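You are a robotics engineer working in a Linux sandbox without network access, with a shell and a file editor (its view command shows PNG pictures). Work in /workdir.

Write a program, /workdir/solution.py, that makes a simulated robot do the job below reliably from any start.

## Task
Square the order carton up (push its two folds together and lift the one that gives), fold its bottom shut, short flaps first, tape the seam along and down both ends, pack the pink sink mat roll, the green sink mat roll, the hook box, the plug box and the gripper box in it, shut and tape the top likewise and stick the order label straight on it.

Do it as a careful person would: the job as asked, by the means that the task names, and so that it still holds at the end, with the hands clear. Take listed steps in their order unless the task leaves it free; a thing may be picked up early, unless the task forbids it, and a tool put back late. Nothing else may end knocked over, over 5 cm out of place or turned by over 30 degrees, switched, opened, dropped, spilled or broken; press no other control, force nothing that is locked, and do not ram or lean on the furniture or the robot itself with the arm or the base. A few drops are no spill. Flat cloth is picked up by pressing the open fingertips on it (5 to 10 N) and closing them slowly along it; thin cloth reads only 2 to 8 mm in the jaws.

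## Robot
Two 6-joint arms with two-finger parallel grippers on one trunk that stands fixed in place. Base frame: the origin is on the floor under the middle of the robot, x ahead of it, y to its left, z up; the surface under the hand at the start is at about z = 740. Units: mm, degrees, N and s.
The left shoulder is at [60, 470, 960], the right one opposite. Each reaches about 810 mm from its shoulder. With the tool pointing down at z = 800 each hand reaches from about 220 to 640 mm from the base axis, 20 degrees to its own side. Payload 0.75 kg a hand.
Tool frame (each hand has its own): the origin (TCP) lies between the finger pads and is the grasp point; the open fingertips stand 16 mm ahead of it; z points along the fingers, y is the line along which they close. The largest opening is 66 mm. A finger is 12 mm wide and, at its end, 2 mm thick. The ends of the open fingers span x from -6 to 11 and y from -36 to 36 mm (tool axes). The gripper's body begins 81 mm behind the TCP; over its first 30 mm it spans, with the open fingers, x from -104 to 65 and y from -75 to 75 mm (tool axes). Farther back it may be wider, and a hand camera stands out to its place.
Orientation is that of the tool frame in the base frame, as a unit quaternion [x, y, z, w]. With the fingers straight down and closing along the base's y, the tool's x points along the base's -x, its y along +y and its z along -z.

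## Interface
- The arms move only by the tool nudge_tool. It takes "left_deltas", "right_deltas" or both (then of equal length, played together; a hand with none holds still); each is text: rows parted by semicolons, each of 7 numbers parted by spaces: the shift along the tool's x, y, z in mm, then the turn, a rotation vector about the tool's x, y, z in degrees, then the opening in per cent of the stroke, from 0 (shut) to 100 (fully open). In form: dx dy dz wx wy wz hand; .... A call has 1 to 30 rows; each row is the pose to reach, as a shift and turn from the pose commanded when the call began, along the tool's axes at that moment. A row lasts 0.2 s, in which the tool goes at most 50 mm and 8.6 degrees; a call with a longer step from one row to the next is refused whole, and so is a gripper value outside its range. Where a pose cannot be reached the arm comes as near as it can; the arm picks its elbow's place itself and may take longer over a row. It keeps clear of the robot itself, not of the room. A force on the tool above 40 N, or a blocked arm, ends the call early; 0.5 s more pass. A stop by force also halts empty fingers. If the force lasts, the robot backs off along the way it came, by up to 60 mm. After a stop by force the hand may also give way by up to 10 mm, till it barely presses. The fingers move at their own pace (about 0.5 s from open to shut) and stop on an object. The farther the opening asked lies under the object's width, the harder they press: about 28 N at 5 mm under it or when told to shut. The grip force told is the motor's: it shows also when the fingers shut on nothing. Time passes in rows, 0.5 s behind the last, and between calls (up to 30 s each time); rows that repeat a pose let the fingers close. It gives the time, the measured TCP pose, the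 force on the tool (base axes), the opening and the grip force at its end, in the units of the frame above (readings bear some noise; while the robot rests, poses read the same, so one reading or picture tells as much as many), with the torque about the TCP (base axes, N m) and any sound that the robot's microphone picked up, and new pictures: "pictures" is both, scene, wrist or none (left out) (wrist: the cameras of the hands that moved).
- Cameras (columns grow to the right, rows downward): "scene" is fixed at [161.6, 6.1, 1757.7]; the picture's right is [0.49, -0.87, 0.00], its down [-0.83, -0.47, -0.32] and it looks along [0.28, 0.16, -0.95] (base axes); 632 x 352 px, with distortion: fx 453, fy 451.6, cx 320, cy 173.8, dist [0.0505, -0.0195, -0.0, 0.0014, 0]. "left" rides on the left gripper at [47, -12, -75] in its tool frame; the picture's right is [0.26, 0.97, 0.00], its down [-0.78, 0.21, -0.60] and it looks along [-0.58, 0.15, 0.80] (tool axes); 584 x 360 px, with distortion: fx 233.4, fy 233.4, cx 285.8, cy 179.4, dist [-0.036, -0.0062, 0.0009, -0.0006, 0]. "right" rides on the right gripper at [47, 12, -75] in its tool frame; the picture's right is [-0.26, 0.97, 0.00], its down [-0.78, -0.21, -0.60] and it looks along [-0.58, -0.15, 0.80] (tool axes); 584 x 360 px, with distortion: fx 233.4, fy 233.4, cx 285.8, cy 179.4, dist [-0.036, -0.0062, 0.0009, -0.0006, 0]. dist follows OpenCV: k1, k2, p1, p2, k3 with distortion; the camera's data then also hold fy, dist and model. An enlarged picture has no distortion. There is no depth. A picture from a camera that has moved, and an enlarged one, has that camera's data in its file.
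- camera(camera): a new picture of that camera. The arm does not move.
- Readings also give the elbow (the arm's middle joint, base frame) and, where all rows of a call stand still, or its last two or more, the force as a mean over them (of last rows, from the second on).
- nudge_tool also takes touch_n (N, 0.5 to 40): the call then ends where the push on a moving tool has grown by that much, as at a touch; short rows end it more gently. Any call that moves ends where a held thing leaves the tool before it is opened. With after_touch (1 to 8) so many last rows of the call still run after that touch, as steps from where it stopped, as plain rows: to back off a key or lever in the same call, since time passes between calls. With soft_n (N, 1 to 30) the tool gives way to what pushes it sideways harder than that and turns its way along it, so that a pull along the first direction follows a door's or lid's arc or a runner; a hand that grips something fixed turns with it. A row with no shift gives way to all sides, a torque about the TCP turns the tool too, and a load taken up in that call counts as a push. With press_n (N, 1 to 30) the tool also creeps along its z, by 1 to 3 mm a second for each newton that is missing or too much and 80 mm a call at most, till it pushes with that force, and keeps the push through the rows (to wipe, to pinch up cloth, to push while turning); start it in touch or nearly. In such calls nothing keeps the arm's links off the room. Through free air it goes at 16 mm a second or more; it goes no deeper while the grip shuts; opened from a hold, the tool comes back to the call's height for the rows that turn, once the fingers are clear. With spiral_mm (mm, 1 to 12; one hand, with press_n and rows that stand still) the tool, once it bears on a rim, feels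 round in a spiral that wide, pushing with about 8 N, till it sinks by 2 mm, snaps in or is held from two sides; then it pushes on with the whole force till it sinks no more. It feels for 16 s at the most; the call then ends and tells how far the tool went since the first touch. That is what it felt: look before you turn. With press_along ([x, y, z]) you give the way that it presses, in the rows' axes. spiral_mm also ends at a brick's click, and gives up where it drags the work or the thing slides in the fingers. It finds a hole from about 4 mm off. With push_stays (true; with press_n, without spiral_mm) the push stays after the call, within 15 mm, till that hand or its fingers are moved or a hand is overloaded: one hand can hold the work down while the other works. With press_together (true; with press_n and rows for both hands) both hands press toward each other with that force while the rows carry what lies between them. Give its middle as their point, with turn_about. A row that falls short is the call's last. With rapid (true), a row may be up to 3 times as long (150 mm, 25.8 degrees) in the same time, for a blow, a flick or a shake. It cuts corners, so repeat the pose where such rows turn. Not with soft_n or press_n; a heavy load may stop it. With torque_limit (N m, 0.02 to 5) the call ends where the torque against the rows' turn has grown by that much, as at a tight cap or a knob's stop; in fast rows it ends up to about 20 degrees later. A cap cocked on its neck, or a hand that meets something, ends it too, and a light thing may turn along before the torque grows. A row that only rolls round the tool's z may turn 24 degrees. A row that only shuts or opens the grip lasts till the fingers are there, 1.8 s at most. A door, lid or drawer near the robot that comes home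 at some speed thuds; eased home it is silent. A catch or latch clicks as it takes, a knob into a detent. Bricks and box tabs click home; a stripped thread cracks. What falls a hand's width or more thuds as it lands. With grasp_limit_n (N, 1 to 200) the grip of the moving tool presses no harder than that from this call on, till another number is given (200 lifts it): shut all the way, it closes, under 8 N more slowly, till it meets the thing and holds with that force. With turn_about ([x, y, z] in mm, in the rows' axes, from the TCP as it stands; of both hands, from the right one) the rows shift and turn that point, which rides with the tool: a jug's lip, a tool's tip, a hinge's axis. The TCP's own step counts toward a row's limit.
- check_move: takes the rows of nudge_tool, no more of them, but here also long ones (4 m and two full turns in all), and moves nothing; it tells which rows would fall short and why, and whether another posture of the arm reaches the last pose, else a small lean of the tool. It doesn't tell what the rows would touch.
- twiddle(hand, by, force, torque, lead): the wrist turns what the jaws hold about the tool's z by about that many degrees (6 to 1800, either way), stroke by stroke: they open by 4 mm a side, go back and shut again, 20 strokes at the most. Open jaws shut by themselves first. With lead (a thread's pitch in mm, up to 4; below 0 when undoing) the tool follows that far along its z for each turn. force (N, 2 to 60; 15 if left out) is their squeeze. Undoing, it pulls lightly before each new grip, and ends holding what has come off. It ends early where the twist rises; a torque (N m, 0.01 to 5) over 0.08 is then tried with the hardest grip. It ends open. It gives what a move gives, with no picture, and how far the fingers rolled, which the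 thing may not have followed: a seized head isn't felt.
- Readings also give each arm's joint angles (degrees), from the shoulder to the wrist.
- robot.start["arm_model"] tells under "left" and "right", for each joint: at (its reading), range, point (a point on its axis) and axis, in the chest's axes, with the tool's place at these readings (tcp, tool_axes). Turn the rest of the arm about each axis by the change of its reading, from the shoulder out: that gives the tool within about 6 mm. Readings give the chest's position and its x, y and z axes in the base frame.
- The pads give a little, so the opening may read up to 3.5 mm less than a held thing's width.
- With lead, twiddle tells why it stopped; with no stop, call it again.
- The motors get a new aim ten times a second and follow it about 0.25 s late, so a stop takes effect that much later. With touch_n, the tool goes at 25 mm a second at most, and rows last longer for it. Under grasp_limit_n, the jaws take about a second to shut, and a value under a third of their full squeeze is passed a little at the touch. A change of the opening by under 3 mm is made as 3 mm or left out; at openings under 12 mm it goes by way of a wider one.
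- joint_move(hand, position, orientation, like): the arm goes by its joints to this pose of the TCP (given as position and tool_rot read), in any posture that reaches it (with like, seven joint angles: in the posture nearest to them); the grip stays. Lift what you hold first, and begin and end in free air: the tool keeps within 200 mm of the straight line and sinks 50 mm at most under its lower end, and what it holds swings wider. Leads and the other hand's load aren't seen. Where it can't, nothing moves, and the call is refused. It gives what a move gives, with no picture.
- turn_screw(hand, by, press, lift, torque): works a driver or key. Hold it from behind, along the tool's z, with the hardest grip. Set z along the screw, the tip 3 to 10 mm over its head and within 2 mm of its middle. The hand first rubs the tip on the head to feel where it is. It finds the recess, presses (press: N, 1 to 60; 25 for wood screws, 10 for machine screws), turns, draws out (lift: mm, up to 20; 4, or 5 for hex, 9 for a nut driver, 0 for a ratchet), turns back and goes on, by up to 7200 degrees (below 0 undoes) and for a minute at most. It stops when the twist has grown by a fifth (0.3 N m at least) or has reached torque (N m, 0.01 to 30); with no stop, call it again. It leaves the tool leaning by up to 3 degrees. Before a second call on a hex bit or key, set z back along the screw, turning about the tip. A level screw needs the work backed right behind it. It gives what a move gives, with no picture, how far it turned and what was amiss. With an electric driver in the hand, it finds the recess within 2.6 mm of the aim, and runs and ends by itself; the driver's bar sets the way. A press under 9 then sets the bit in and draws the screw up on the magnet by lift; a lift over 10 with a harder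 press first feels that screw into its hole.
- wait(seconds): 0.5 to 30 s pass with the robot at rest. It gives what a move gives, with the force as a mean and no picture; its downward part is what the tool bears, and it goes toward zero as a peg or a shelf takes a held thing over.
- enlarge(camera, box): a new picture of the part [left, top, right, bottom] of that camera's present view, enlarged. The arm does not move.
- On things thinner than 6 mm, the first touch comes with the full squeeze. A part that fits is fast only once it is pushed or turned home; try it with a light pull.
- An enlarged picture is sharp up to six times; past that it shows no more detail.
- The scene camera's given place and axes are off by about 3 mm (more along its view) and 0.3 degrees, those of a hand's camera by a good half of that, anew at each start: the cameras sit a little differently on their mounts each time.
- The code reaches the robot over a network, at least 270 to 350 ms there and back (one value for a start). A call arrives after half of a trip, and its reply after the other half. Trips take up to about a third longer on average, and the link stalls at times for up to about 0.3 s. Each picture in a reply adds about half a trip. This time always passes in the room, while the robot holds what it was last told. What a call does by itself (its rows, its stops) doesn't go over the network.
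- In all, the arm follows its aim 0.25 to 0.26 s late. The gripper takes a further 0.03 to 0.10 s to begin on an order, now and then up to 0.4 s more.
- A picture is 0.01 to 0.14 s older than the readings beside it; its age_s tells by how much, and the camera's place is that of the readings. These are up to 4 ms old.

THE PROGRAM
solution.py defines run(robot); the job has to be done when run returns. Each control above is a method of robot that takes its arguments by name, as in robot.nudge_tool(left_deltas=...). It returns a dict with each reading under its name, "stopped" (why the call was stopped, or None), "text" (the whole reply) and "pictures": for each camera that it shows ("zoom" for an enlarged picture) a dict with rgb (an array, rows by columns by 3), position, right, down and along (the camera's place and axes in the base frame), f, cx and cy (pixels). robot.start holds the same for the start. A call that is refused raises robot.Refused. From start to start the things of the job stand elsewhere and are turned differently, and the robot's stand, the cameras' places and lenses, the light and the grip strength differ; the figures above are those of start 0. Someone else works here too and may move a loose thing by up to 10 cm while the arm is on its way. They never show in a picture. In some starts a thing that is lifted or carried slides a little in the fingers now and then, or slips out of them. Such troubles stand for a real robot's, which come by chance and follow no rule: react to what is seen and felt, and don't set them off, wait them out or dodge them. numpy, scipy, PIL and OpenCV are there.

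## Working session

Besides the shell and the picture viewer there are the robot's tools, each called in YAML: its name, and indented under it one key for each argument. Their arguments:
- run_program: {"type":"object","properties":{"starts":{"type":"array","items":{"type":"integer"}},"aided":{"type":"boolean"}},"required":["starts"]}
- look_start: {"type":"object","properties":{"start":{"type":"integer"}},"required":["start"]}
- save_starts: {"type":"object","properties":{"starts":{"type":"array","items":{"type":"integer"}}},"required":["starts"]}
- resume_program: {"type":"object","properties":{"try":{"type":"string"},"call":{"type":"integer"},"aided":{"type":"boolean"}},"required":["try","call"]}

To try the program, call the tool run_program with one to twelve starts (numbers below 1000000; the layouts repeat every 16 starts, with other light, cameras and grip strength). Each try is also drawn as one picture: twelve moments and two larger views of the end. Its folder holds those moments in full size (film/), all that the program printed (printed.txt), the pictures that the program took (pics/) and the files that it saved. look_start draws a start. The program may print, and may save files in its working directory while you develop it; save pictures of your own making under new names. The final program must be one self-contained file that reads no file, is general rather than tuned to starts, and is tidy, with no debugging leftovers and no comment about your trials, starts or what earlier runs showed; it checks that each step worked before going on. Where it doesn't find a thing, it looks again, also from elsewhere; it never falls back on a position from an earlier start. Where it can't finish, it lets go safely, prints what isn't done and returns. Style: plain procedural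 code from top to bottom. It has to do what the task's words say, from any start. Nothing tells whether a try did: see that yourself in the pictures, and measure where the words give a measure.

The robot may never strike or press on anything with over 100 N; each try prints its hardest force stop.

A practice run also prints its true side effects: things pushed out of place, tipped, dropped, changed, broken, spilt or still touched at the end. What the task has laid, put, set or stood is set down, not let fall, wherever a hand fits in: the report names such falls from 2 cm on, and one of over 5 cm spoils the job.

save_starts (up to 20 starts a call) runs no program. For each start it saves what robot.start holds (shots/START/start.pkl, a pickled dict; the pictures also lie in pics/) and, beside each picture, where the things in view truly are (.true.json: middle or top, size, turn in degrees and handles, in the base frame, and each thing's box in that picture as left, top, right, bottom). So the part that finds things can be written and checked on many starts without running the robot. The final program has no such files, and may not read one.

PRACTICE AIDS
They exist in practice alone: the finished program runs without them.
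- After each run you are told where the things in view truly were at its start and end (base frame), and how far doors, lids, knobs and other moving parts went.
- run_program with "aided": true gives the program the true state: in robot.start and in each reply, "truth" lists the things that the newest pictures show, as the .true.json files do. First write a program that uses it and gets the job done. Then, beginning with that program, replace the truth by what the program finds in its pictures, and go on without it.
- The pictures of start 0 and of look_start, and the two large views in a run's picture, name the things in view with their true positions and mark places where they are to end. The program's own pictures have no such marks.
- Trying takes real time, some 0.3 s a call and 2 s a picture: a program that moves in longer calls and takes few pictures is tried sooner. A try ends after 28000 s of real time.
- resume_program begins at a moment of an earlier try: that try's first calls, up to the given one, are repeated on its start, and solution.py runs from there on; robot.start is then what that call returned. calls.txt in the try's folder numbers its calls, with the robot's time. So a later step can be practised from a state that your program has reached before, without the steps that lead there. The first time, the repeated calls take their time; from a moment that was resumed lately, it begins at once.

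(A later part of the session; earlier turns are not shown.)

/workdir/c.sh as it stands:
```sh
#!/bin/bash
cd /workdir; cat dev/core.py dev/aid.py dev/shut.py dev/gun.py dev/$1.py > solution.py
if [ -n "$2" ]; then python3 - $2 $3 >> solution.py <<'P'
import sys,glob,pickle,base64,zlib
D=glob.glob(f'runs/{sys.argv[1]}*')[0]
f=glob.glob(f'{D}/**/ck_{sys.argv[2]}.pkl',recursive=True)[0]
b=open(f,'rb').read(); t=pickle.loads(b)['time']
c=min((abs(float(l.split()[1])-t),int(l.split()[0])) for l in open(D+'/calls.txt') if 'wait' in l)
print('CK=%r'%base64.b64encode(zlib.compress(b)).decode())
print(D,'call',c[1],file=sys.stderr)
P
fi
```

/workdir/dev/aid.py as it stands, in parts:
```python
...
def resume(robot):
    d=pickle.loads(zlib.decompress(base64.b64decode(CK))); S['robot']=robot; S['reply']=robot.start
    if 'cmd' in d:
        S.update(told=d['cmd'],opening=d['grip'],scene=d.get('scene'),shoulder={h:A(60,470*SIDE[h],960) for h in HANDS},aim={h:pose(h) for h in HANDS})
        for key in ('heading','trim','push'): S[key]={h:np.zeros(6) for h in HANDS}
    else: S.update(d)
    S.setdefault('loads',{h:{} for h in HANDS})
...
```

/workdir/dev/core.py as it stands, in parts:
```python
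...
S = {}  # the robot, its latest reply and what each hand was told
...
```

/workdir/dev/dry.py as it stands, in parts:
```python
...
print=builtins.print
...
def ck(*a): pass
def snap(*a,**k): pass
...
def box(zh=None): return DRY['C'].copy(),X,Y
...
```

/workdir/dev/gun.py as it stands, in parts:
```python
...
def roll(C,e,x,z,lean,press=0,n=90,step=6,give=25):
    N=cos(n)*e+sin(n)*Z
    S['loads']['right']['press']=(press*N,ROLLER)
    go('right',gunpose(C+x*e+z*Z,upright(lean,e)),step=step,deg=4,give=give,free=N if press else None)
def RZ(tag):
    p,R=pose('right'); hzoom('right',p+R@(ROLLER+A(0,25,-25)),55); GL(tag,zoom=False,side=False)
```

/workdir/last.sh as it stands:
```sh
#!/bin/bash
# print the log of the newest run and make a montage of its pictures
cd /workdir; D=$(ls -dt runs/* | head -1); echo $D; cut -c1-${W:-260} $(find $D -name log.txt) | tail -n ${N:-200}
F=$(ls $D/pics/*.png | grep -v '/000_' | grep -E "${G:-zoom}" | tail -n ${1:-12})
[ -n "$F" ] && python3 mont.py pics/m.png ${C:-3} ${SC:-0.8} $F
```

```bash
cd /workdir; cat dev/core.py dev/aid.py
```

```text
import cv2
import numpy as np
from scipy.spatial.transform import Rotation

X, Y, Z = np.eye(3)
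HANDS = ('left', 'right')
SIDE = {'left': 1, 'right': -1}
S = {}  # the robot, its latest reply and what each hand was told


# ---------------------------------------------------------------- geometry

def A(*v):
    return np.array(v[0] if len(v) == 1 else v, float)


def norm(v):
    return float(np.linalg.norm(v))


def unit(v):
    return A(v) / norm(v)


def sin(deg):
    return np.sin(np.radians(deg))


def cos(deg):
    return np.cos(np.radians(deg))


def spin(vector):
    return Rotation.from_rotvec(np.radians(vector)).as_matrix()


def turn(axis, deg):
    return spin(unit(axis) * deg)


def rotvec(R):
    return np.degrees(Rotation.from_matrix(R).as_rotvec())


def frame(z, x):
    """Tool axes with the fingers along z and the camera side towards x."""
    z = unit(z)
    x = unit(A(x) - (A(x) @ z) * z)
    return np.column_stack([x, np.cross(z, x), z])


def between(a, b, t):
    return a[0] + (b[0] - a[0]) * t, a[1] @ spin(rotvec(a[1].T @ b[1]) * t)


def apart(a, b):
    """Shift and turn from pose b to pose a, in base axes."""
    return np.r_[a[0] - b[0], rotvec(a[1] @ b[1].T)]


def shifted(p, d):
    return p[0] + d[:3], spin(d[3:]) @ p[1]


def wrap(deg, period=360):
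    return (deg + period / 2) % period - period / 2


def limited(v, most):
    return v * min(1, most / max(norm(v), 1e-9))


# ---------------------------------------------------------------- the arms

# Degrees of sag per metre of lever (elbow, wrist, TCP) and of friction, for each joint.
SAG = A([[0, 0, 0], [3.0, -1.0, 1.0], [0, 3.7, 0.2], [0, 0, 1.5], [0, 0, 2.0], [0, 0, 0]])
SAG_AT_REST = A(0, -0.7, 0.6, 0, 0, 0)
FRICTION = A(0.27, 0.58, 0.52, 0.28, 0.19, 0.37)
YIELD = A(1.1, 0.24, 0.33, 0.75, 1.5, 5.0)  # degrees per N m
UPPER_ARM, FOREARM, WRIST = 305.9, 300.0, 199.7


def reach(hand, p, R):
    """How far the wrist stands from the shoulder."""
    return norm(p - WRIST * R[:, 2] - S['shoulder'][hand])


def arm(hand, p, R):
    """Joint angles, joint axes and points on these axes for a tool pose."""
    shoulder, wrist = S['shoulder'][hand], p - WRIST * R[:, 2]
    v = wrist - shoulder
    d = min(norm(v), UPPER_ARM + FOREARM - 1)
    waist = np.arctan2(v[1], v[0])
    out, side = A(np.cos(waist), np.sin(waist), 0), A(-np.sin(waist), np.cos(waist), 0)
    upper = np.arctan2(v @ out, v[2]) - np.arccos((UPPER_ARM ** 2 + d * d - FOREARM ** 2) / (2 * UPPER_ARM * d))
    elbow = shoulder + UPPER_ARM * (np.sin(upper) * out + np.cos(upper) * Z)
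    fore = unit(wrist - elbow)
    F = np.column_stack([np.cross(side, fore), side, fore])
    M = F.T @ R
    roll, pitch = np.arctan2(M[1, 2], M[0, 2]), np.arccos(np.clip(M[2, 2], -1, 1))
    q = np.degrees([waist, upper, np.arctan2(fore @ out, fore[2]) - upper, roll, pitch, np.arctan2(M[2, 1], -M[2, 0])])
    axes = A(Z, side, side, fore, F @ A(-np.sin(roll), np.cos(roll), 0), R[:, 2])
    return q, axes, A(shoulder, shoulder, elbow, wrist, wrist, wrist)


def lead(hand, p, R, heading):
    """How far the command has to lie off a pose to make up for sag, friction and the loads expected."""
    _, axes, points = arm(hand, p, R)
    levers = A([[np.cross(m - o, Z) @ a for m in (points[2], points[3], p)] for a, o in zip(axes, points)])
    dq = (SAG * levers).sum(1) / 1000 + SAG_AT_REST + FRICTION * heading
    for push, point in S['loads'][hand].values():
        dq -= YIELD * (np.cross(p + R @ point - points, push) * axes).sum(1) / 1000
    return np.r_[np.radians(dq) @ np.cross(axes, p - points), dq @ axes]


def pose(hand):
    return A(S['reply'][hand + '_position']), Rotation.from_quat(S['reply'][hand + '_tool_rot']).as_matrix()


def force(hand):
    return A(S['reply'][hand + '_force'])


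def width(hand):
    return S['reply'][hand + '_gripper_width']


def at(hand, *opening):
    return (*S['aim'][hand], *opening)


def miss(hand):
    return pose(hand)[0] - S['aim'][hand][0]


def begin(robot):
    S.update(robot=robot, reply=robot.start)
    S['shoulder'] = {h: A(robot.start['chest position']) + A(robot.start['arm_model'][h]['point'][1]) for h in HANDS}
    S['aim'] = {h: pose(h) for h in HANDS}
    S['told'] = {h: pose(h) for h in HANDS}
    S['opening'] = {h: 100 for h in HANDS}
    S['loads'] = {h: {} for h in HANDS}
    for key in ('heading', 'trim', 'push'):
        S[key] = {h: np.zeros(6) for h in HANDS}


def curve(hand, a, b):
    """The way from pose a to pose b; the wrist rolls the long way round where its stop is in the way."""
    rolls = np.unwrap([arm(hand, *between(a, b, t))[0][5] for t in np.linspace(0, 1, 9)], period=360)
    extra = wrap(rolls[-1]) - rolls[-1]
    return lambda t: (between(a, b, t)[0], between(a, b, t)[1] @ turn(Z, extra * t))


def path_rows(ways, step, deg):
    """Cut the hands' ways into rows; all hands pass their waypoints together."""
    rows = {h: [] for h in ways}
    last, opening = {h: S['aim'][h] for h in ways}, dict(S['opening'])
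    for k in range(max(map(len, ways.values()))):
        goal = {h: way[min(k, len(way) - 1)] for h, way in ways.items()}
        curves = {h: curve(h, last[h], goal[h]) for h in ways}
        gaps = [10 * apart(c(0.1), c(0)) for c in curves.values()]
        count = int(max(1, *[np.ceil(max(norm(g[:3]) / step, norm(g[3:]) / deg) - 1e-6) for g in gaps]))
        for h in ways:
            opening[h] = goal[h][2] if len(goal[h]) > 2 else opening[h]
            rows[h] += [(*curves[h]((i + 1) / count), opening[h]) for i in range(count)]
        last = goal
    return rows


def send(rows, options):
    """Send commanded poses, 30 rows a call. Tells why the arms stopped, if they did."""
    fine = {h: [] for h in rows}
    last = {h: S['told'][h] for h in rows}
    for k in range(len(next(iter(rows.values())))):
        gaps = [apart(rows[h][k], last[h]) for h in rows]
        count = int(max(1, *[np.ceil(max(norm(g[:3]) / 48, norm(g[3:]) / 8.4)) for g in gaps]))
        for h in rows:
            fine[h] += [(*between(last[h], rows[h][k], (i + 1) / count), rows[h][k][2]) for i in range(count)]
            last[h] = rows[h][k]
    for first in range(0, len(next(iter(fine.values()))), 30):
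        call = dict(options)
        for h in rows:
            p0, R0 = S['told'][h]
            part = fine[h][first:first + 30]
            call[h + '_deltas'] = ';'.join(' '.join('%.3f' % v for v in (*(R0.T @ (p - p0)), *rotvec(R0.T @ R), g))
                                           for p, R, g in part)
            S['told'][h], S['opening'][h] = part[-1][:2], part[-1][2]
        S['reply'] = S['robot'].nudge_tool(**call)
        if S['reply']['stopped']:
            return S['reply']['stopped']
    return None


def move(step=30, deg=7, hold=0, give=None, fix=0, free=None, options={}, **ways):
    """Take the hands through their waypoints (position, axes[, opening]).

    In free air (give=None) the error left at the end trims the following commands, and is
    corrected up to `fix` times. In touch, at most `give` mm of it are added as a push.
    """
    rows, told = path_rows(ways, step, deg), {h: [] for h in ways}
    for h in ways:
        if give is None:
            S['push'][h] = np.zeros(6)
        before = arm(h, *pose(h))[0]
        for p, R, g in rows[h]:
            if reach(h, p, R) > 594:
                print('REACH', h, round(reach(h, p, R)))
            q = arm(h, p, R)[0]
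            S['heading'][h] = np.clip(S['heading'][h] + wrap(q - before) / 0.15, -1, 1)
            before = q
            told[h].append((*shifted((p, R), lead(h, p, R, S['heading'][h]) + S['trim'][h] + S['push'][h]), g))
        told[h] += told[h][-1:] * hold
        S['aim'][h] = rows[h][-1][:2]
    stopped = send(told, options)
    for h in ways:
        error = apart(S['aim'][h], pose(h))
        if stopped:
            print('STOP', stopped)
            S['aim'][h] = S['told'][h] = pose(h)
            S['push'][h], S['trim'][h] = np.zeros(6), np.zeros(6)
        elif give is None:
            if norm(error[:3]) > 15:
                print('MISS', h, np.round(error), np.round(force(h)), S['reply']['text'][:200])
            S['trim'][h] = S['trim'][h] + np.r_[limited(error[:3], 8), limited(error[3:], 2)]
        else:
            if free is not None:
                error[:3] -= (error[:3] @ free) * free
            push = S['push'][h] + error
            S['push'][h] = np.r_[limited(push[:3], give), limited(push[3:], give / 8)]
    off = [h for h in ways if norm(miss(h)) > 2]
    if fix and off and not stopped:
        return move(give=give, fix=fix - 1, free=free, **{h: [at(h)] for h in off})
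    return not stopped


def go(hand, *way, **how):
    return move(**{hand: way}, **how)


def grip(hand, opening, **options):
    send({hand: [(*S['told'][hand], opening)] * 2}, options)


def wait(seconds):
    S['reply'] = S['robot'].wait(seconds=seconds)


def up(w, dz):
    return (w[0] + dz * Z, *w[1:])


def back(w, d):
    return (w[0] - d * w[1][:, 2], *w[1:])


def tip(point, R, *opening):
    """The pose that has the middle between the fingertips at this point."""
    return (A(point) - 16 * R[:, 2], R, *opening)

import pickle,base64,zlib
_log=open('log.txt','w')
def print(*a): _log.write(' '.join(map(str,a))+'\n'); _log.flush()
def f1(v): return np.round(A(v),1).tolist()
def i0(v): return np.round(v).astype(int).tolist()
def px(p,P):
    d=np.array(P,float)-p['position']; z=d@p['along']
    return np.array([p['cx']+p['f']*(d@p['right'])/z, p['cy']+p['f']*(d@p['down'])/z])
def ck(name):
    wait(0.5)
    d={k:v for k,v in S.items() if k not in('robot','reply','truth')}; d['time']=S['reply']['time_s']
    if d.get('scene'): d['scene']={**d['scene'],'rgb':np.zeros(d['scene']['rgb'].shape,np.uint8)}
    pickle.dump(d,open(f'ck_{name}.pkl','wb'))
def resume(robot):
    d=pickle.loads(zlib.decompress(base64.b64decode(CK))); S['robot']=robot; S['reply']=robot.start
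    if 'cmd' in d:
        S.update(told=d['cmd'],opening=d['grip'],scene=d.get('scene'),shoulder={h:A(60,470*SIDE[h],960) for h in HANDS},aim={h:pose(h) for h in HANDS})
        for key in ('heading','trim','push'): S[key]={h:np.zeros(6) for h in HANDS}
    else: S.update(d)
    S.setdefault('loads',{h:{} for h in HANDS})
def snap(P=(440,20,820),w=130):
    p=S.get('scene') or S['robot'].camera(camera='scene')['pictures']['scene']; S['scene']=p
    c=px(p,P); H,W=p['rgb'].shape[:2]; w=w*p['f']/474*1350/np.linalg.norm(p['position']-A(P))
    r=S['robot'].enlarge(camera='scene',box=[int(max(0,c[0]-w)),int(max(0,c[1]-w*.56)),int(min(W,c[0]+w)),int(min(H,c[1]+w*.56))])
    S['reply']={**S['reply'],'truth':r.get('truth',[])}
    return r['pictures']['zoom']
def hcam(h):
    r=S['robot'].camera(camera=h); S['reply']={**S['reply'],'truth':r.get('truth',[])}; return r['pictures'][h]
def hzoom(h,P,w):
    p0,R=pose(h); s=SIDE[h]
    p=dict(position=p0+R@A(47,-12*s,-75),right=R@unit([0.26*s,0.97,0]),down=R@unit([-.78,.21*s,-.6]),along=R@unit([-.58,.15*s,.8]),f=233.4,cx=285.8,cy=179.4)
    c=px(p,P)
    try: return S['robot'].enlarge(camera=h,box=[int(max(0,c[0]-w)),int(max(0,c[1]-w*.6)),int(min(584,c[0]+w)),int(min(360,c[1]+w*.6))])['pictures']['zoom']
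    except S['robot'].Refused as e: print(e)
def truth(): return {t['name'].replace('order carton ',''):t for t in S['reply'].get('truth',[])}
def short(k): return {'left bottom flap':'LB','right bottom flap':'RB','front bottom flap':'FB','back bottom flap':'BB','left top flap':'LT','right top flap':'RT','front top flap':'FT','back top flap':'BT','left wall':'sh','right wall':'sh'}.get(k)
def T(tag,hands=HANDS,pic=True,**k):
    if pic: snap(**k)
    s=f"{tag} t={S['reply'].get('time_s'):.0f}"
    for h in ([hands] if isinstance(hands,str) else hands):
        s+=f" |{h[0]} p{i0(pose(h)[0])} m{i0(miss(h))} u{i0(S['push'][h][:3])} F{i0(force(h))} w{width(h):.0f}"
    Tt=truth()
    s+=' || '+' '.join(f"{k}={v:.0f}" for k,v in sorted({short(k):t['now'] for k,t in Tt.items() if short(k) and 'now' in t}.items()) if abs(v)>2.5)
    s+=' '+' '.join(f"{k[0]}{i0(t['centre'])}" for k,t in Tt.items() if k in('left wall','right wall'))
    if 'inside' in Tt: s+=f" in{i0(Tt['inside']['top'])},{Tt['inside']['yaw']:.0f}"
    if S['reply'].get('sound'): s+=' SOUND '+str(S['reply']['sound'])
    print(s.replace(', ',','))
class Flap:
    """hinge point H, inward direction n, side t toward which the wrist tilts"""
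    def __init__(f,H,n,t,s,tilt,cam): f.H=A(H)+s*A(t); f.n=A(n); f.t=A(t); f.tilt=tilt; f.cam=cam
    def d(f,a): return sin(a)*f.n+cos(a)*Z
    def R(f,a,b=None):
        b=f.tilt if b is None else b; d=f.d(a)
        return frame(-cos(b)*d-sin(b)*f.t,f.cam*(cos(b)*f.t-sin(b)*d))
    def pinch(f,a,g=0,r=64): return f.H+r*f.d(a),f.R(a),g
    def push(f,a,lean,g,r=55,b=None,out=2):
        R=f.R(lean,b); return f.H+r*f.d(a)+out*f.d(a-90)-16*R[:,2]+33*g/100*f.d(lean+90),R,g
def box(zh=None):
    """true centre of the hinge plane, seam direction, direction of the short walls"""
    snap(); Tt=truth(); I=Tt['inside']; yaw=wrap(I['yaw'],180); e=turn(Z,yaw)@X
    sh=[t['now'] if k!='back wall' else 180-t['now'] for k,t in Tt.items() if 'wall' in k and 'now' in t]; sh=sh[0] if sh else 90
    ws=[A(t['centre']) for k,t in Tt.items() if k in('left wall','right wall')]
    sg=1 if I['top'][2]>880 else -1
    C=A(I['top'])+sg*e*86.5*sin(sh-90)
    if len(ws)==2: C=(ws[0]+ws[1])/2
    C[2]=zh or (923 if sg>0 else 837)
    return C,e,turn(Z,yaw+sg*(sh-90))@Y
def flaps(*a): pass
def campose(h,eye,target,upv=Z):
    """tool pose that puts the hand camera at eye, looking at target, fingers hanging low in the picture"""
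    s=SIDE[h]; Rc=np.column_stack([unit([0.26*s,0.97,0]),unit([-.78,.21*s,-.6]),unit([-.58,.15*s,.8])])
    a=unit(A(target)-A(eye)); r=unit(np.cross(a,upv)); W=np.column_stack([r,np.cross(a,r),a])
    R=Rotation.from_matrix(W@Rc.T).as_matrix(); return A(eye)-R@A(47,-12*s,-75),R
_send=send
def send(rows,options):
    r=_send(rows,options)
    x=[l for l in S['reply']['text'].split('\n') if not l.startswith(('left_','right_','time_s','chest')) and l.strip()]
    x=[l for l in x if not l.startswith(('truth','done','ran all','right joints','left joints','stops so'))]
    if x: print('   >>',' | '.join(x)[:230])
    return r
```

```bash
cd /workdir; cat dev/shut.py dev/gun.py; for i in 23 24 25 26 27; do echo "#### e$i"; cat dev/e$i.py; done
```

```text
def shut_short():
    C,e,t=box(); n=np.cross(t,Z)
    near=Flap(C-122*e,n,t,0,20,1); far=Flap(C+122*e,-n,-t,15,38,1)
    start={'left':(near.pinch(0)[0],near.R(0),80),'right':(far.pinch(0)[0],far.R(12),80)}
    move(**{h:[up(at(h),50),back(start[h],60)] for h in HANDS})
    move(**{h:[start[h]] for h in HANDS},step=15)
    move(left=[at('left',0)],right=[(*far.pinch(12),)],hold=2,give=0); T('pinch',pic=False)
    for h,f in (('left',near),('right',far)):
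        lean=lambda a:np.interp(a,[25,60,90],[25,10,0]); tb=lambda a:np.interp(a,[25,90],[f.tilt,f.tilt*.6])
        go(h,*[f.pinch(a) for a in (15,25,35,45)],step=10,deg=5,give=0); T('p45',pic=False)
        grip(h,100)
        for aa in ((25,35,45),(55,65,75),(85,95,105),(115,122)):
            go(h,*[f.push(a,lean(a),100,r=66,b=tb(a)) for a in aa],step=10,deg=5,give=15); T(f'a{aa[-1]}',pic=aa[-1] in(122,))
        go(h,*[f.push(a,lean(a),100,r=66,b=tb(a),out=10) for a in (100,80,60)],up(f.push(60,lean(60),100,b=tb(60),out=10),30),step=15)
        if h=='left':
            RB=frame(.5*n-.15*t-.87*Z,-n)
            go('left',tip(C-160*e+70*Z,RB,100),tip(C-140*e-15*Z,RB,100),step=20)
            go('left',tip(C-124*e-15*Z,RB,100),step=8,give=0)
def wedge():
    C,e,t=box(); far=Flap(C+122*e,-e,-t,18,27,1); flaps(66,66,-50,-50)
    RW=turn(e,-5)@frame(-Z,-t); W=lambda x,z: tip(C+x*e+57*t+z*Z,RW,100)
    go('right',far.push(60,0,0,r=45,out=22))
    go('right',*[far.push(a,0,0,r=45) for a in (65,80,95,105)],step=10,give=8); T('hold',pic=False); flaps(66,105,-50,-50)
    go('left',up(back(at('left'),30),70),W(-60,70),W(-24,45))
    go('left',W(-24,10),W(-22,-18),step=10,give=5); T('near',pic=False)
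    go('left',W(0,-20),step=6,give=5); T('wedge',pic=False); flaps(105,105,-50,-50)
    R=lambda lean: frame(sin(lean)*t-cos(lean)*Z,-t)
    go('right',tip(C+85*e-55*t+20*Z,R(25),0),tip(C+75*e-110*t+85*Z,R(35),0),tip(C+45*e-185*t+85*Z,R(60),0),step=20); T('free')
def shut_long(tilt=60,s=102,cam=-1):
    C,e,t=box()
    r=Flap(C-86.5*t+4*Z,t,-e,s,tilt,cam)
    first=(r.pinch(-50,r=60)[0],r.R(-32),100)
    above=(first[0]+60*r.d(-45),*first[1:])
    go('right',up(above,20),above)
    go('right',first,step=12); T('at',pic=False)
    go('right',(r.pinch(-42,r=60)[0],r.R(-32),0),r.pinch(-32,r=60),step=7,hold=2,give=0); T('pinch',pic=False); flaps(105,105,-50,None)
    for aa in ((-20,-10,0),(12,24,36),(46,55)):
        go('right',*[r.pinch(a,r=60) for a in aa],step=10,deg=5,give=10); T(f'r{aa[-1]}',pic=aa[-1]==55)
    flaps(90,90,-50,55)
    C,e,t=box(); l=Flap(C+86.5*t+4*Z,-t,-e,-20,28,1)
    first=(l.pinch(-50)[0],l.R(-40),100)
    go('left',up(at('left'),45),shifted(at('left'),A(0,30,90,0,0,0)),step=15)
    go('left',(first[0]+60*l.d(-45),*first[1:]))
    go('left',first,step=12); T('l-50',pic=False); flaps(90,90,None,55)
    for aa in ((-50,-40,-30,-20),(-10,0,10),(22,34,45)):
        go('left',*[l.push(a,-30,100,r=62) for a in aa],step=10,deg=5,give=15); T(f'l{aa[-1]}',pic=aa[-1]==45)
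    flaps(90,90,65,65)
    move(left=[l.push(55,-18,100,r=60),l.push(65,0,100,r=58)],right=[r.pinch(60,r=60),r.pinch(66,r=60)],step=8,deg=5,give=20); T('65')
    grip('right',25); go('right',(at('right')[0]-42*e+8*Z,at('right')[1]),step=12,give=0); T('off',pic=False)
    RH=frame(sin(30)*e-cos(30)*Z,-e); flaps(90,90,90,90)
    go('right',shifted(at('right'),A(0,-150,60,0,0,0)))
    for k in range(3): go('left',tip(C+15*e+6*Z,RH,100),step=6,give=45); T('down',pic=k==2)
FLIP=np.diag([-1.,1,-1]); GRIP=A(-188,33,-4); ROLLER=-FLIP@GRIP
def gunpose(P,G): return A(P)+G@GRIP,G@FLIP
def upright(lean,e=X): t=np.cross(Z,e); return turn(t,-lean)@np.column_stack([-Z,e,-t])
def GL(tag,zoom=True,side=True):
    if side:
        p,R=pose('right'); hzoom('right',p+R@ROLLER,90); hcam('right') if side==2 else None
    p,R=pose('right'); snap(p+R@ROLLER+40*Z,110) if zoom else None
    T(tag,pic=False); g=truth().get('red tape gun'); s='    roller(read) '+str(i0(p+R@ROLLER))+' rot '+str(f1(rotvec(S['aim']['right'][1].T@R)))+' Tq '+str(S['reply']['right_wrist_torque'])
    if g: s+=f" handle {f1(R.T@(A(g['handles'][0])-p))} centre {f1(R.T@(A(g['centre'])-p))}"
    print(s,[ (k,v.get('centre')) for k,v in truth().items() if 'tape' in k and 'gun' not in k])
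def take_gun(roller=A(603.5,-396,769),yaw=5):
    G0=turn(Z,yaw); w=gunpose(roller,G0)
    go('right',(A(300,-330,1000),frame(A(.5,.3,-1),-X),80),up(w,120),up(w,45))
    go('right',w,step=10,fix=1); grip('right',0)
    p=pose('right')[0]; roller=p-G0@GRIP
    for a in (8,20,35,50,62):
        G=turn(turn(Z,yaw+25)@X,a)@G0; c=A(roller[0]-a*.5,roller[1],740+12*sin(a)+29*cos(a))
        S['loads']['right']['weight']=(-4.5*Z*min(1,.6+a/150),A(-68,12,-4)*min(1,a/62))
        go('right',gunpose(c,G),step=10,deg=4,give=0)
    G=turn(turn(Z,yaw+25)@X,80)@G0
    go('right',gunpose(c+A(-30,0,80),G),gunpose([520,-330,870],upright(0)),step=20,deg=5)
def roll(C,e,x,z,lean,press=0,n=90,step=6,give=25):
    N=cos(n)*e+sin(n)*Z
    S['loads']['right']['press']=(press*N,ROLLER)
    go('right',gunpose(C+x*e+z*Z,upright(lean,e)),step=step,deg=4,give=give,free=N if press else None)
def RZ(tag):
    p,R=pose('right'); hzoom('right',p+R@(ROLLER+A(0,25,-25)),55); GL(tag,zoom=False,side=False)
#### e23
def run(robot):
    resume(robot)
    go('right',(A(255,-300,1050),at('right')[1]))
    take_gun(); GL('up'); 
    C,e,t=box(); C=C+6*Z; print(C,e)
    go('right',gunpose(C+165*e-150*t-40*Z,upright(5,e)),gunpose(C+160*e-50*Z,upright(5,e)),step=20,fix=2); GL('pre',side=2); ck('i')
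    roll(C,e,[(136,-50,5,0)],0); GL('touch')
    roll(C,e,[(136,-50,5,0)],5); GL('press')
    roll(C,e,[(136,-25,5,0)],5); GL('mid')
    roll(C,e,[(136,0,5,0)],5); GL('edge')
    roll(C,e,[(124+12*cos(n),12*sin(n),5,n) for n in (30,60,90)],6); GL('over')
    roll(C,e,[(100,12,0,90)],8); GL('top',side=2); ck('j')
#### e24
def run(robot):
    resume(robot)
    C,e,t=box(); C=C+6*Z
    roll(C,e,[(136,-45,5,0,0),(136,-45,5,3,0),(136,-10,5,3,-4)]); GL('mid',zoom=False)
    roll(C,e,[(136,28,5,1,-4)]); GL('edge',zoom=False)
    roll(C,e,[(112,24,0,3,-2)]); GL('over',zoom=False)
    roll(C,e,[(108,12,0,3,6),(85,12,0,4,8)]); GL('top'); ck('j')
    go('left',up(at('left'),15),step=5,give=0); T('lift1')
    go('left',shifted(at('left'),A(-10,30,30,0,0,0)),step=10); T('lift2')
    RL=turn(e,-50)@frame(-Z,t)
    go('left',tip(C-50*e+70*t+50*Z,RL,100))
    S['loads']['left']['press']=(12*Z,A(0,0,16))
    go('left',tip(C-50*e+68*t,RL,100),step=10,give=0); T('hold',pic=False)
    roll(C,e,[(20,12,5,4,8)]); GL('x20')
    roll(C,e,[(-50,12,20,4,8)]); GL('x-50',zoom=False)
    roll(C,e,[(-120,12,45,4,8)]); GL('x-120'); ck('k')
#### e25
def run(robot):
    resume(robot); S['loads']['left']={}; S['loads']['right'].pop('press')
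    go('left',shifted(at('left'),A(0,100,80,0,0,0)))
    go('right',shifted(at('right'),A(0,-100,100,0,0,0)),gunpose([420,-300,1000],upright(75)))
    snap((420,-300,1000),35); hzoom('right',pose('right')[0]+pose('right')[1]@ROLLER,45)
    w=campose('left',(570,190,930),(515,-40,890),-Z)
    go('left',up(w,15),w); hcam('left'); hzoom('left',(515,-40,890),60)
    w=campose('left',(450,200,1010),(400,0,1020),-Z)
    go('left',w)
    go('right',gunpose([420,-200,1030],upright(45)),gunpose([400,0,1030],upright(45)))
    hzoom('left',(400,0,1030),50); snap((400,-45,900),70)
#### e26
def run(robot):
    resume(robot)
    C,e,t=box(); C=C+6*Z-3*t
    roll(C,e,137,-45,5); roll(C,e,136,-45,5,3,0); RZ('press')
    for z in (-25,-5): roll(C,e,136,z,5,3,0); RZ(f'z{z}')
    ck('j')
    for x,z,p in ((136,14,0),(128,20,0),(116,18,0),(110,12,4),(100,12,8),(88,12,8),(76,12,8)):
        roll(C,e,x,z,5 if x>100 else 0,p); RZ(f'{x},{z}')
    ck('k')
#### e27
def run(robot):
    resume(robot); print([k for k in robot.start])
    C,e,t=box(); C=C+6*Z-6*t
    go('left',up(at('left'),5),step=5,give=0)
    go('left',shifted(at('left'),A(-10,10,30,0,0,0)),step=10); T('lift')
    RL=turn(e,-45)@frame(-Z,-e)
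    go('left',tip(C+10*e+72*t+40*Z,RL,0),fix=1)
    go('left',tip(C+10*e+68*t+3*Z,RL,0),step=10,give=0)
    S['loads']['left']['press']=(10*Z,A(0,0,16))
    go('left',tip(C+10*e+68*t,RL,0),step=10,give=0); T('hold',pic=False)
    for x,l in ((40,0),(0,5),(-40,15),(-80,30),(-105,42),(-120,50)):
        roll(C,e,x,12,l,5,step=10); RZ(f'x{x}')
    ck('l')
    for x,z,p,n in ((-134,12,0,0),(-140,0,0,0),(-137,-10,2,180),(-136,-25,3,180),(-136,-40,3,180),(-136,-55,3,180)):
        roll(C,e,x,z,55,p,n); RZ(f'{x},{z}')
    ck('m')
    snap(C-120*e,70)
```

```bash
cd /workdir; N=80 ./last.sh 12; ./c.sh e27 044 l; ls runs | tail -3; ls runs/044*
```

```text
runs/044_start15
['stopped', 'text', 'time_s', 'left_position', 'left_tool_rot', 'left_force', 'left_mean force', 'left_wrist_torque', 'left_gripper_width', 'left_finger_force', 'left_joint angles', 'left_elbow', 'right_position', 'right_tool_rot', 'right_force', 'right_mean f
lift t=337 |l p[395,-8,974] m[0,-1,-3] u[0,0,0] F[4,-9,0] w66 |r p[499,-20,1133] m[-1,1,4] u[-3,2,5] F[7,3,4] w22 || BB=90 FB=90 LB=90 RB=90 sh=88 l[513,-24,876] r[269,-33,876] in[393,-28,921],-178
hold t=344 |l p[400,46,946] m[-1,-2,6] u[0,0,0] F[0,1,16] w0 |r p[498,-20,1133] m[-2,1,4] u[-3,2,5] F[5,2,2] w22 || BB=90 FB=90 LB=90 RB=90 sh=88 l[513,-26,876] r[269,-35,876] in[393,-30,921],-178
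   >> heard: rip
x40 t=345 |l p[400,46,946] m[-1,-2,6] u[0,0,0] F[1,0,17] w0 |r p[463,-24,1133] m[-1,1,4] u[-2,1,5] F[8,3,3] w22 || BB=90 FB=90 LB=90 RB=90 sh=88 l[513,-26,876] r[269,-35,876] in[393,-30,921],-178
    roller(read) [428, -30, 945] rot [0.3, -0.2, 0.5] Tq [-0.1, 0.14, 0.11] handle [43.1, -0.2, -6.1] centre [-50.8, 16.8, -1.4] []
   >> heard: rip
x0 t=348 |l p[400,46,946] m[-1,-2,6] u[0,0,0] F[1,-1,18] w0 |r p[407,-27,1135] m[0,0,4] u[-2,1,5] F[6,4,0] w22 || BB=90 FB=90 LB=90 RB=90 sh=88 l[513,-26,876] r[269,-35,876] in[393,-30,921],-178
    roller(read) [390, -30, 945] rot [0.1, 0.3, 0.4] Tq [-0.07, 0.09, 0.07] handle [42.9, -0.2, -6.1] centre [-50.8, 16.5, -2.4] []
   >> heard: rip
x-40 t=351 |l p[400,46,946] m[-1,-2,6] u[0,0,0] F[1,0,17] w0 |r p[333,-30,1136] m[-1,-1,4] u[-1,2,5] F[4,4,1] w22 || BB=90 FB=90 LB=90 RB=90 sh=88 l[513,-26,876] r[269,-35,876] in[393,-30,921],-178
    roller(read) [349, -33, 945] rot [-0.1, 0.0, 0.2] Tq [-0.03, 0.01, 0.1] handle [43.0, -0.4, -6.6] centre [-50.4, 16.6, -2.0] []
   >> heard: rip
x-80 t=354 |l p[400,46,946] m[-1,-2,6] u[0,0,0] F[0,0,18] w0 |r p[246,-32,1125] m[0,0,5] u[-1,2,5] F[4,4,1] w22 || BB=90 FB=90 LB=90 RB=90 sh=88 l[513,-26,876] r[269,-35,876] in[393,-30,921],-178
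    roller(read) [309, -34, 945] rot [-0.1, 0.0, 0.6] Tq [0.07, -0.19, 0.1] handle [43.0, -0.9, -7.8] centre [-50.2, 15.7, -1.9] []
   >> heard: rip
x-105 t=357 |l p[400,46,946] m[-1,-2,6] u[0,0,0] F[0,0,18] w0 |r p[185,-35,1107] m[0,-1,4] u[-1,2,5] F[3,4,0] w22 || BB=90 FB=90 LB=90 RB=90 sh=88 l[513,-26,876] r[269,-35,876] in[393,-30,921],-178
    roller(read) [285, -36, 944] rot [0.2, 0.1, 0.5] Tq [0.1, -0.27, 0.11] handle [42.5, -1.3, -8.6] centre [-50.1, 15.9, -2.4] []
x-120 t=359 |l p[400,46,946] m[-1,-2,6] u[0,0,0] F[1,-1,16] w0 |r p[148,-36,1090] m[0,0,3] u[-1,2,5] F[3,4,1] w22 || BB=90 FB=90 LB=90 RB=90 sh=88 l[513,-26,876] r[269,-35,876] in[393,-30,921],-178
    roller(read) [270, -37, 943] rot [0.3, -0.4, 0.4] Tq [0.06, -0.3, 0.12] handle [43.1, -1.5, -8.0] centre [-50.0, 16.0, -2.3] []
-134,12 t=363 |l p[400,46,946] m[-1,-2,6] u[0,0,0] F[1,0,18] w0 |r p[120,-35,1085] m[-2,2,9] u[1,1,-3] F[2,1,-2] w22 || BB=90 FB=90 LB=90 RB=90 sh=88 l[513,-26,876] r[269,-35,876] in[393,-30,921],-178
    roller(read) [260, -30, 955] rot [-0.8, 1.3, -2.0] Tq [-0.03, 0.32, 0.05] handle [42.8, -1.0, -8.5] centre [-50.1, 16.3, -3.4] []
-140,0 t=365 |l p[400,46,946] m[-1,-2,6] u[0,0,0] F[1,0,18] w0 |r p[117,-38,1064] m[1,-1,0] u[0,2,-4] F[1,0,-1] w22 || BB=90 FB=90 LB=90 RB=90 sh=88 l[513,-26,876] r[269,-35,876] in[393,-30,921],-178
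    roller(read) [252, -38, 929] rot [0.2, -0.2, 0.1] Tq [-0.16, 0.29, 0.02] handle [43.4, -1.2, -8.7] centre [-49.6, 16.5, -3.4] []
-137,-10 t=367 |l p[400,46,946] m[0,-2,6] u[0,0,0] F[1,-1,18] w0 |r p[118,-36,1054] m[-1,1,0] u[0,1,-4] F[-4,0,0] w22 || BB=90 FB=90 LB=90 RB=90 sh=88 l[513,-26,876] r[269,-35,876] in[393,-30,921],-178
    roller(read) [255, -34, 921] rot [-0.3, 0.2, -0.7] Tq [-0.16, 0.71, -0.06] handle [43.4, -0.5, -8.5] centre [-49.8, 15.9, -3.8] []
-136,-25 t=369 |l p[400,46,946] m[0,-2,6] u[0,0,0] F[1,0,17] w0 |r p[120,-37,1039] m[0,0,0] u[0,1,-3] F[-4,1,-1] w22 || BB=90 FB=90 LB=90 RB=90 sh=88 l[513,-26,876] r[269,-35,876] in[393,-30,921],-178
    roller(read) [257, -37, 905] rot [-0.2, -0.1, -0.7] Tq [-0.14, 0.8, -0.01] handle [43.0, 0.2, -7.7] centre [-49.8, 15.1, -4.3] []
-136,-40 t=370 |l p[400,46,946] m[0,-2,6] u[0,0,0] F[0,1,17] w0 |r p[122,-37,1024] m[2,0,0] u[0,1,-3] F[-3,1,0] w22 || BB=90 FB=90 LB=90 RB=90 sh=88 l[513,-26,876] r[269,-35,876] in[393,-30,921],-178
    roller(read) [257, -37, 889] rot [-0.0, -0.3, 0.1] Tq [-0.14, 0.73, -0.01] handle [43.7, 0.1, -7.8] centre [-50.1, 14.6, -4.3] []
-136,-55 t=372 |l p[400,46,946] m[0,-2,6] u[0,0,0] F[1,0,17] w0 |r p[122,-37,1010] m[2,0,1] u[0,2,-4] F[-1,1,0] w22 || BB=90 FB=90 LB=90 RB=90 sh=88 l[513,-26,876] r[269,-35,876] in[393,-30,921],-178
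    roller(read) [257, -37, 875] rot [0.1, -0.2, -0.0] Tq [-0.09, 0.73, 0.03] handle [43.6, 0.5, -7.7] centre [-50.2, 14.8, -5.3] []
042_start15
043_start15
044_start15
calls.txt
ck_l.pkl
ck_m.pkl
film
film.png
log.txt
pics
printed.txt
solution.pyruns/044_start15 call 216
```

View /workdir/pics/m.png

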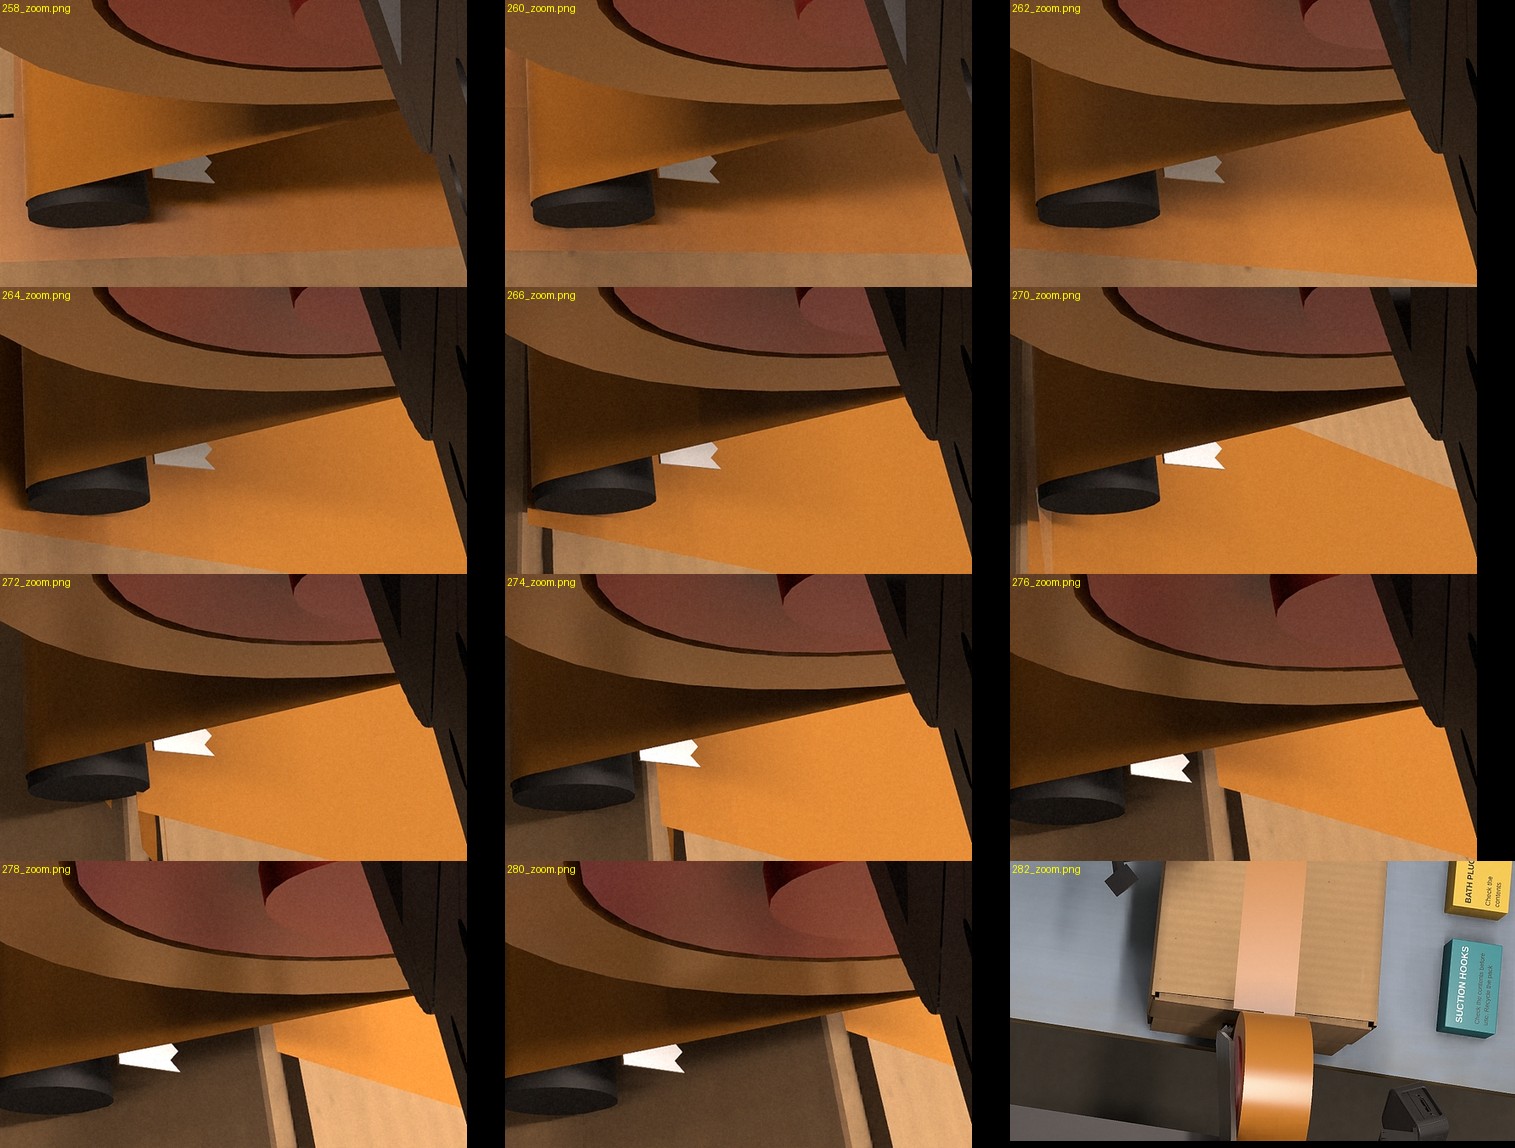

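```bash
cd /workdir; cat > dev/e28.py <<'E'
def run(robot):
    resume(robot)
    C,e,t=box(); C=C+6*Z-6*t
    for x,z,l,p,n in ((-122,12,62,4,90),(-130,9,72,3,125),(-135,2,80,3,170),(-136,-12,80,4,180),(-136,-25,80,4,180),(-136,-40,80,4,180),(-136,-55,80,4,180)):
        roll(C,e,x,z,l,p,n); RZ(f'{x},{z}'); print(S['reply']['right_joint angles'])
    ck('m')
    snap(C-120*e,70)
E
./c.sh e28 044 l; cat dev/dry.py; cat dev/model.py
```

```text
"""dry run: exec this after core+aid+steps; fake robot that follows exactly and reports clearances"""
import itertools,sys,builtins
from scipy.spatial import cKDTree
print=builtins.print
def boxpts(lo,hi,step=10):
    g=[np.linspace(l,h,max(2,int(np.ceil((h-l)/step))+1)) for l,h in zip(lo,hi)]
    P=np.array(list(itertools.product(*g))); on=((P==lo)|(P==hi)).any(1); return P[on]
_pc={}
def parts(h,g):
    if (h,g) in _pc: return _pc[h,g]
    s=SIDE[h]; w=33*g/100; out={}; F=[]
    for z in np.arange(16,-74,-6.):
        t=min(1,(16-z)/66); x0,x1=-6-24*t,11+19*t; th=2+30*t
        for x in np.linspace(x0,x1,5):
            for y in (0,th/2,th): F.append((x,w+y,z))
    F=np.array(F); out['f']=np.vstack([F,F*[1,-1,1]])
    out['rail']=boxpts((-25,-76,-105),(25,76,-73))
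    out['d405']=np.vstack([boxpts((-104,-22,-140),(-60,22,-90)),boxpts((-60,-15,-135),(-25,15,-105))])
    out['cam']=boxpts((25,-12*s-12,-100),(68,-12*s+12,-72))
    out['body']=boxpts((-35,-35,-235),(35,35,-105),14)
    _pc[h,g]=out; return out
_fa=boxpts((-22,-25,-300),(22,25,0),16)
HELD={}
def cloud(h,p,R,g=0):
    out={k:v@R.T+p for k,v in {**parts(h,g),**HELD.get(h,{})}.items()}
    q,ax,pt=arm(h,p,R); out['arm']=_fa@frame(ax[3],Z+.01*X).T+pt[3]
    return out
def boxdist(P,c,M,half):
    d=np.abs((P-c)@M)-half; return (np.linalg.norm(np.maximum(d,0),axis=1)+np.minimum(d.max(1),0)).min()
def panels(C,ang,M=np.eye(3)):
    out={}
    for k,n,dist,half,dz,a in (('near',X,122,81,0,ang[0]),('far',-X,122,81,0,ang[1]),('left',-Y,86.5,121,4,ang[2]),('right',Y,86.5,121,4,ang[3])):
        n=M@n; H=C-n*dist+dz*Z; t=np.cross(Z,n)
        if a is not None:
            d=sin(a)*n+cos(a)*Z
            out[k+'F']=(H+43*d,np.column_stack([d,t,np.cross(d,t)]),A(43,half,2))
        out[k+'W']=(H-50*Z,np.column_stack([Z,t,n]),A(50,half+4,2))
    return out
ROOM={'table':(A(600,0,690),np.eye(3),A(335,600,50)),'plat':(A(0,0,700),np.eye(3),A(185,600,133)),'leaf':(A(734,-20,872),turn(Y,36),A(3,210,165))}
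DRY={'C':A(400,0,923),'ang':[0,0,-50,-50],'lim':12}
def gaps(poses,moved=HANDS,fingers=False):
    cl={h:cloud(h,*v) for h,v in poses.items()}; res={}
    B={**ROOM,**(panels(DRY['C'],DRY['ang']) if DRY['ang'] else {}),**DRY.get('more',{})}
    for h in moved:
        if h not in cl: continue
        for k,P in cl[h].items():
            for b,bx in B.items():
                if k=='f' and not fingers and b not in ROOM: continue
                res[f'{h[0]}.{k}-{b}']=boxdist(P,*bx)
    if len(cl)==2:
        for k,P in cl['left'].items():
            Tr=cKDTree(P)
            for j,Q in cl['right'].items(): res[f'l.{k}-r.{j}']=Tr.query(Q,distance_upper_bound=60)[0].min()-8
    return res
def limits(h,p,R):
    q=arm(h,p,R)[0]; return f"{h[0]}:{reach(h,p,R):.0f}{np.round(q[3:]).astype(int).tolist()}".replace(' ','')
def check(tag,fingers=False,**poses):
    r=gaps(poses,fingers=fingers)
    print(tag,*[limits(h,*v[:2]) for h,v in poses.items()],*[f'{n}={d:.0f}' for n,d in sorted(r.items(),key=lambda x:x[1])[:5] if d<DRY['lim']+10])
def _reply():
    r={'stopped':None,'time_s':0,'text':''}
    for h in HANDS:
        p,R=S['told'][h]; r.update({h+'_position':p,h+'_tool_rot':Rotation.from_matrix(R).as_quat(),h+'_force':np.zeros(3),h+'_gripper_width':.66*S['opening'][h]})
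    S['reply']=r
def lead(*a): return np.zeros(6)
def send(rows,options):
    worst={}; top={h:0 for h in rows}; qs={h:[] for h in rows}
    for k in range(len(next(iter(rows.values())))):
        for h in rows:
            S['told'][h],S['opening'][h]=rows[h][k][:2],rows[h][k][2]; top[h]=max(top[h],reach(h,*S['told'][h])); qs[h].append(arm(h,*S['told'][h])[0][3:])
        for n,d in gaps({h:(*S['told'][h],S['opening'][h]) for h in HANDS},rows).items(): worst[n]=min(worst.get(n,99),d)
    f=sys._getframe(1)
    while f.f_code.co_name in('move','go','grip'): f=f.f_back
    print(f'{f.f_code.co_name}:{f.f_lineno}',*[f"{h[0]}:{top[h]:.0f}{np.round(np.abs(qs[h]).max(0)).astype(int).tolist()}".replace(' ','')+('!!' if top[h]>592 or np.abs(qs[h]).max()>170 else '') for h in rows],*[f'{n}={d:.0f}' for n,d in sorted(worst.items(),key=lambda x:x[1])[:4] if d<DRY['lim']])
    _reply()
def dry(left,right,**k):
    DRY.update(k); S['shoulder']={h:A(60,470*SIDE[h],960) for h in HANDS}
    S['aim']={'left':left[:2],'right':right[:2]}; S['told']=dict(S['aim']); S['opening']={'left':left[2],'right':right[2]}
    for key in ('heading','trim','push'): S[key]={h:np.zeros(6) for h in HANDS}
    S['loads']={h:{} for h in HANDS}; _reply()
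def T(*a,**k): pass
def ck(*a): pass
def snap(*a,**k): pass
def wait(*a): pass
def hcam(*a): pass
def hzoom(*a): pass
def box(zh=None): return DRY['C'].copy(),X,Y
def flaps(*a): DRY['ang']=list(a)
S['shoulder']={h:A(60,470*SIDE[h],960) for h in HANDS}

def GL(*a,**k): pass
def gunparts():
    th=np.radians(np.arange(0,360,15)); P=[]
    for w in (-25,0,25):
        P+=[(-105+54*np.cos(a),60+54*np.sin(a),w) for a in th]
    roll=A(P); handle=boxpts((-290,22,-20),(-170,44,20)); plate=A([(u,v,-29) for u in range(-180,0,10) for v in (np.interp(u,[-180,-60,0],[15,-3,-6]),np.interp(u,[-180,-105,-12,0],[45,70,24,5]))])
    f=lambda P:(P-A(-188,33,-4))*[-1,1,-1]
    return dict(roll=f(roll),handle=f(handle),plate=f(plate))
"""offline clearance model: gripper point clouds against boxes"""
import numpy as np, itertools, os
os.chdir('/tmp')
exec(open('/workdir/dev/lib.py').read().split('import pickle,base64')[0])
src=open('/workdir/dev/lib.py').read(); exec(src[src.index('tip=lambda'):src.index('def gunlog')])
def boxpts(lo,hi,step=9):
    g=[np.linspace(l,h,max(2,int(np.ceil((h-l)/step))+1)) for l,h in zip(lo,hi)]
    P=np.array(list(itertools.product(*g))); on=((P==lo)|(P==hi)).any(1); return P[on]
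def parts(h,g):
    s=1 if h=='left' else -1; w=33*g/100; out={}
    F=[]
    for z in np.arange(16,-74,-6.):
        t=min(1,(16-z)/66); x0,x1=-6-24*t,11+19*t; th=2+30*t
        for x in np.linspace(x0,x1,5):
            for y in (0,th/2,th): F.append((x,w+y,z))
    F=np.array(F); out['f+']=F; out['f-']=F*[1,-1,1]
    out['rail']=boxpts((-25,-76,-105),(25,76,-73))
    out['d405']=np.vstack([boxpts((-104,-22,-140),(-60,22,-90)),boxpts((-60,-15,-135),(-25,15,-105))])
    out['cam']=boxpts((25,-12*s-12,-100),(68,-12*s+12,-72))
    out['body']=boxpts((-35,-35,-235),(35,35,-105),14)
    return out
def cloud(h,p,R,g=0):
    out={k:v@R.T+p for k,v in parts(h,g).items()}
    q=ik(h,p,R)
    if q is not None:
        s=1 if h=='left' else -1; w=p-199.7*R[:,2]; az=rad(-s*q[0]); fo=rad(q[1]+q[2])
        d=A(np.cos(az)*np.sin(fo),np.sin(az)*np.sin(fo),np.cos(fo)); F=frame(d,Z+.01*X)
        out['arm']=boxpts((-22,-25,-300),(22,25,0),16)@F.T+w
    return out
def boxdist(P,c,M,half):
    d=np.abs((P-c)@M)-half; return (np.linalg.norm(np.maximum(d,0),axis=1)+np.minimum(d.max(1),0)).min()
def panels(C,ang,M=np.eye(3)):
    """C: centre of the short hinge plane; ang: near, far, left, right flap angles"""
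    out={}
    for k,n,dist,half,dz,a in (('near',X,122,81,0,ang[0]),('far',-X,122,81,0,ang[1]),('left',-Y,86.5,121,4,ang[2]),('right',Y,86.5,121,4,ang[3])):
        n=M@n; H=C-n*dist+dz*Z; d=np.sin(rad(a))*n+np.cos(rad(a))*Z; t=np.cross(Z,n)
        out[k+'F']=(H+43*d,np.column_stack([d,t,np.cross(d,t)]),A(43,half,2))
        out[k+'W']=(H-50*Z,np.column_stack([Z,t,n]),A(50,half+4,2))
    out['table']=(A(600,0,690),np.eye(3),A(335,600,50)); out['plat']=(A(0,0,700),np.eye(3),A(185,600,133))
    return out
def check(tag,poses,boxes,skip=(),lim=20):
    from scipy.spatial import cKDTree
    cl={h:cloud(h,*v) for h,v in poses.items()}; res=[]
    for h,c in cl.items():
        for k,P in c.items():
            for b,B in boxes.items():
                if (h[0]+k[0],b) in skip: continue
                d=boxdist(P,*B)
                if d<lim: res.append((round(d),f'{h[0]}.{k}-{b}'))
    if len(cl)==2:
        for k,P in cl['left'].items():
            T=cKDTree(P)
            for j,Q in cl['right'].items():
                d=T.query(Q)[0].min()
                if d<lim+10: res.append((round(d),f'l.{k}-r.{j}'))
    rs=' '.join(f"{h[0]}:{np.linalg.norm(v[0]-199.7*v[1][:,2]-A(60,470 if h=='left' else -470,960)):.0f}{'' if ik(h,*v[:2]) is None else np.round(ik(h,*v[:2])[3:]).astype(int).tolist()}" for h,v in poses.items())
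    print(tag,rs,' '.join(f'{n}={d}' for d,n in sorted(res)[:5]))runs/044_start15 call 216
```

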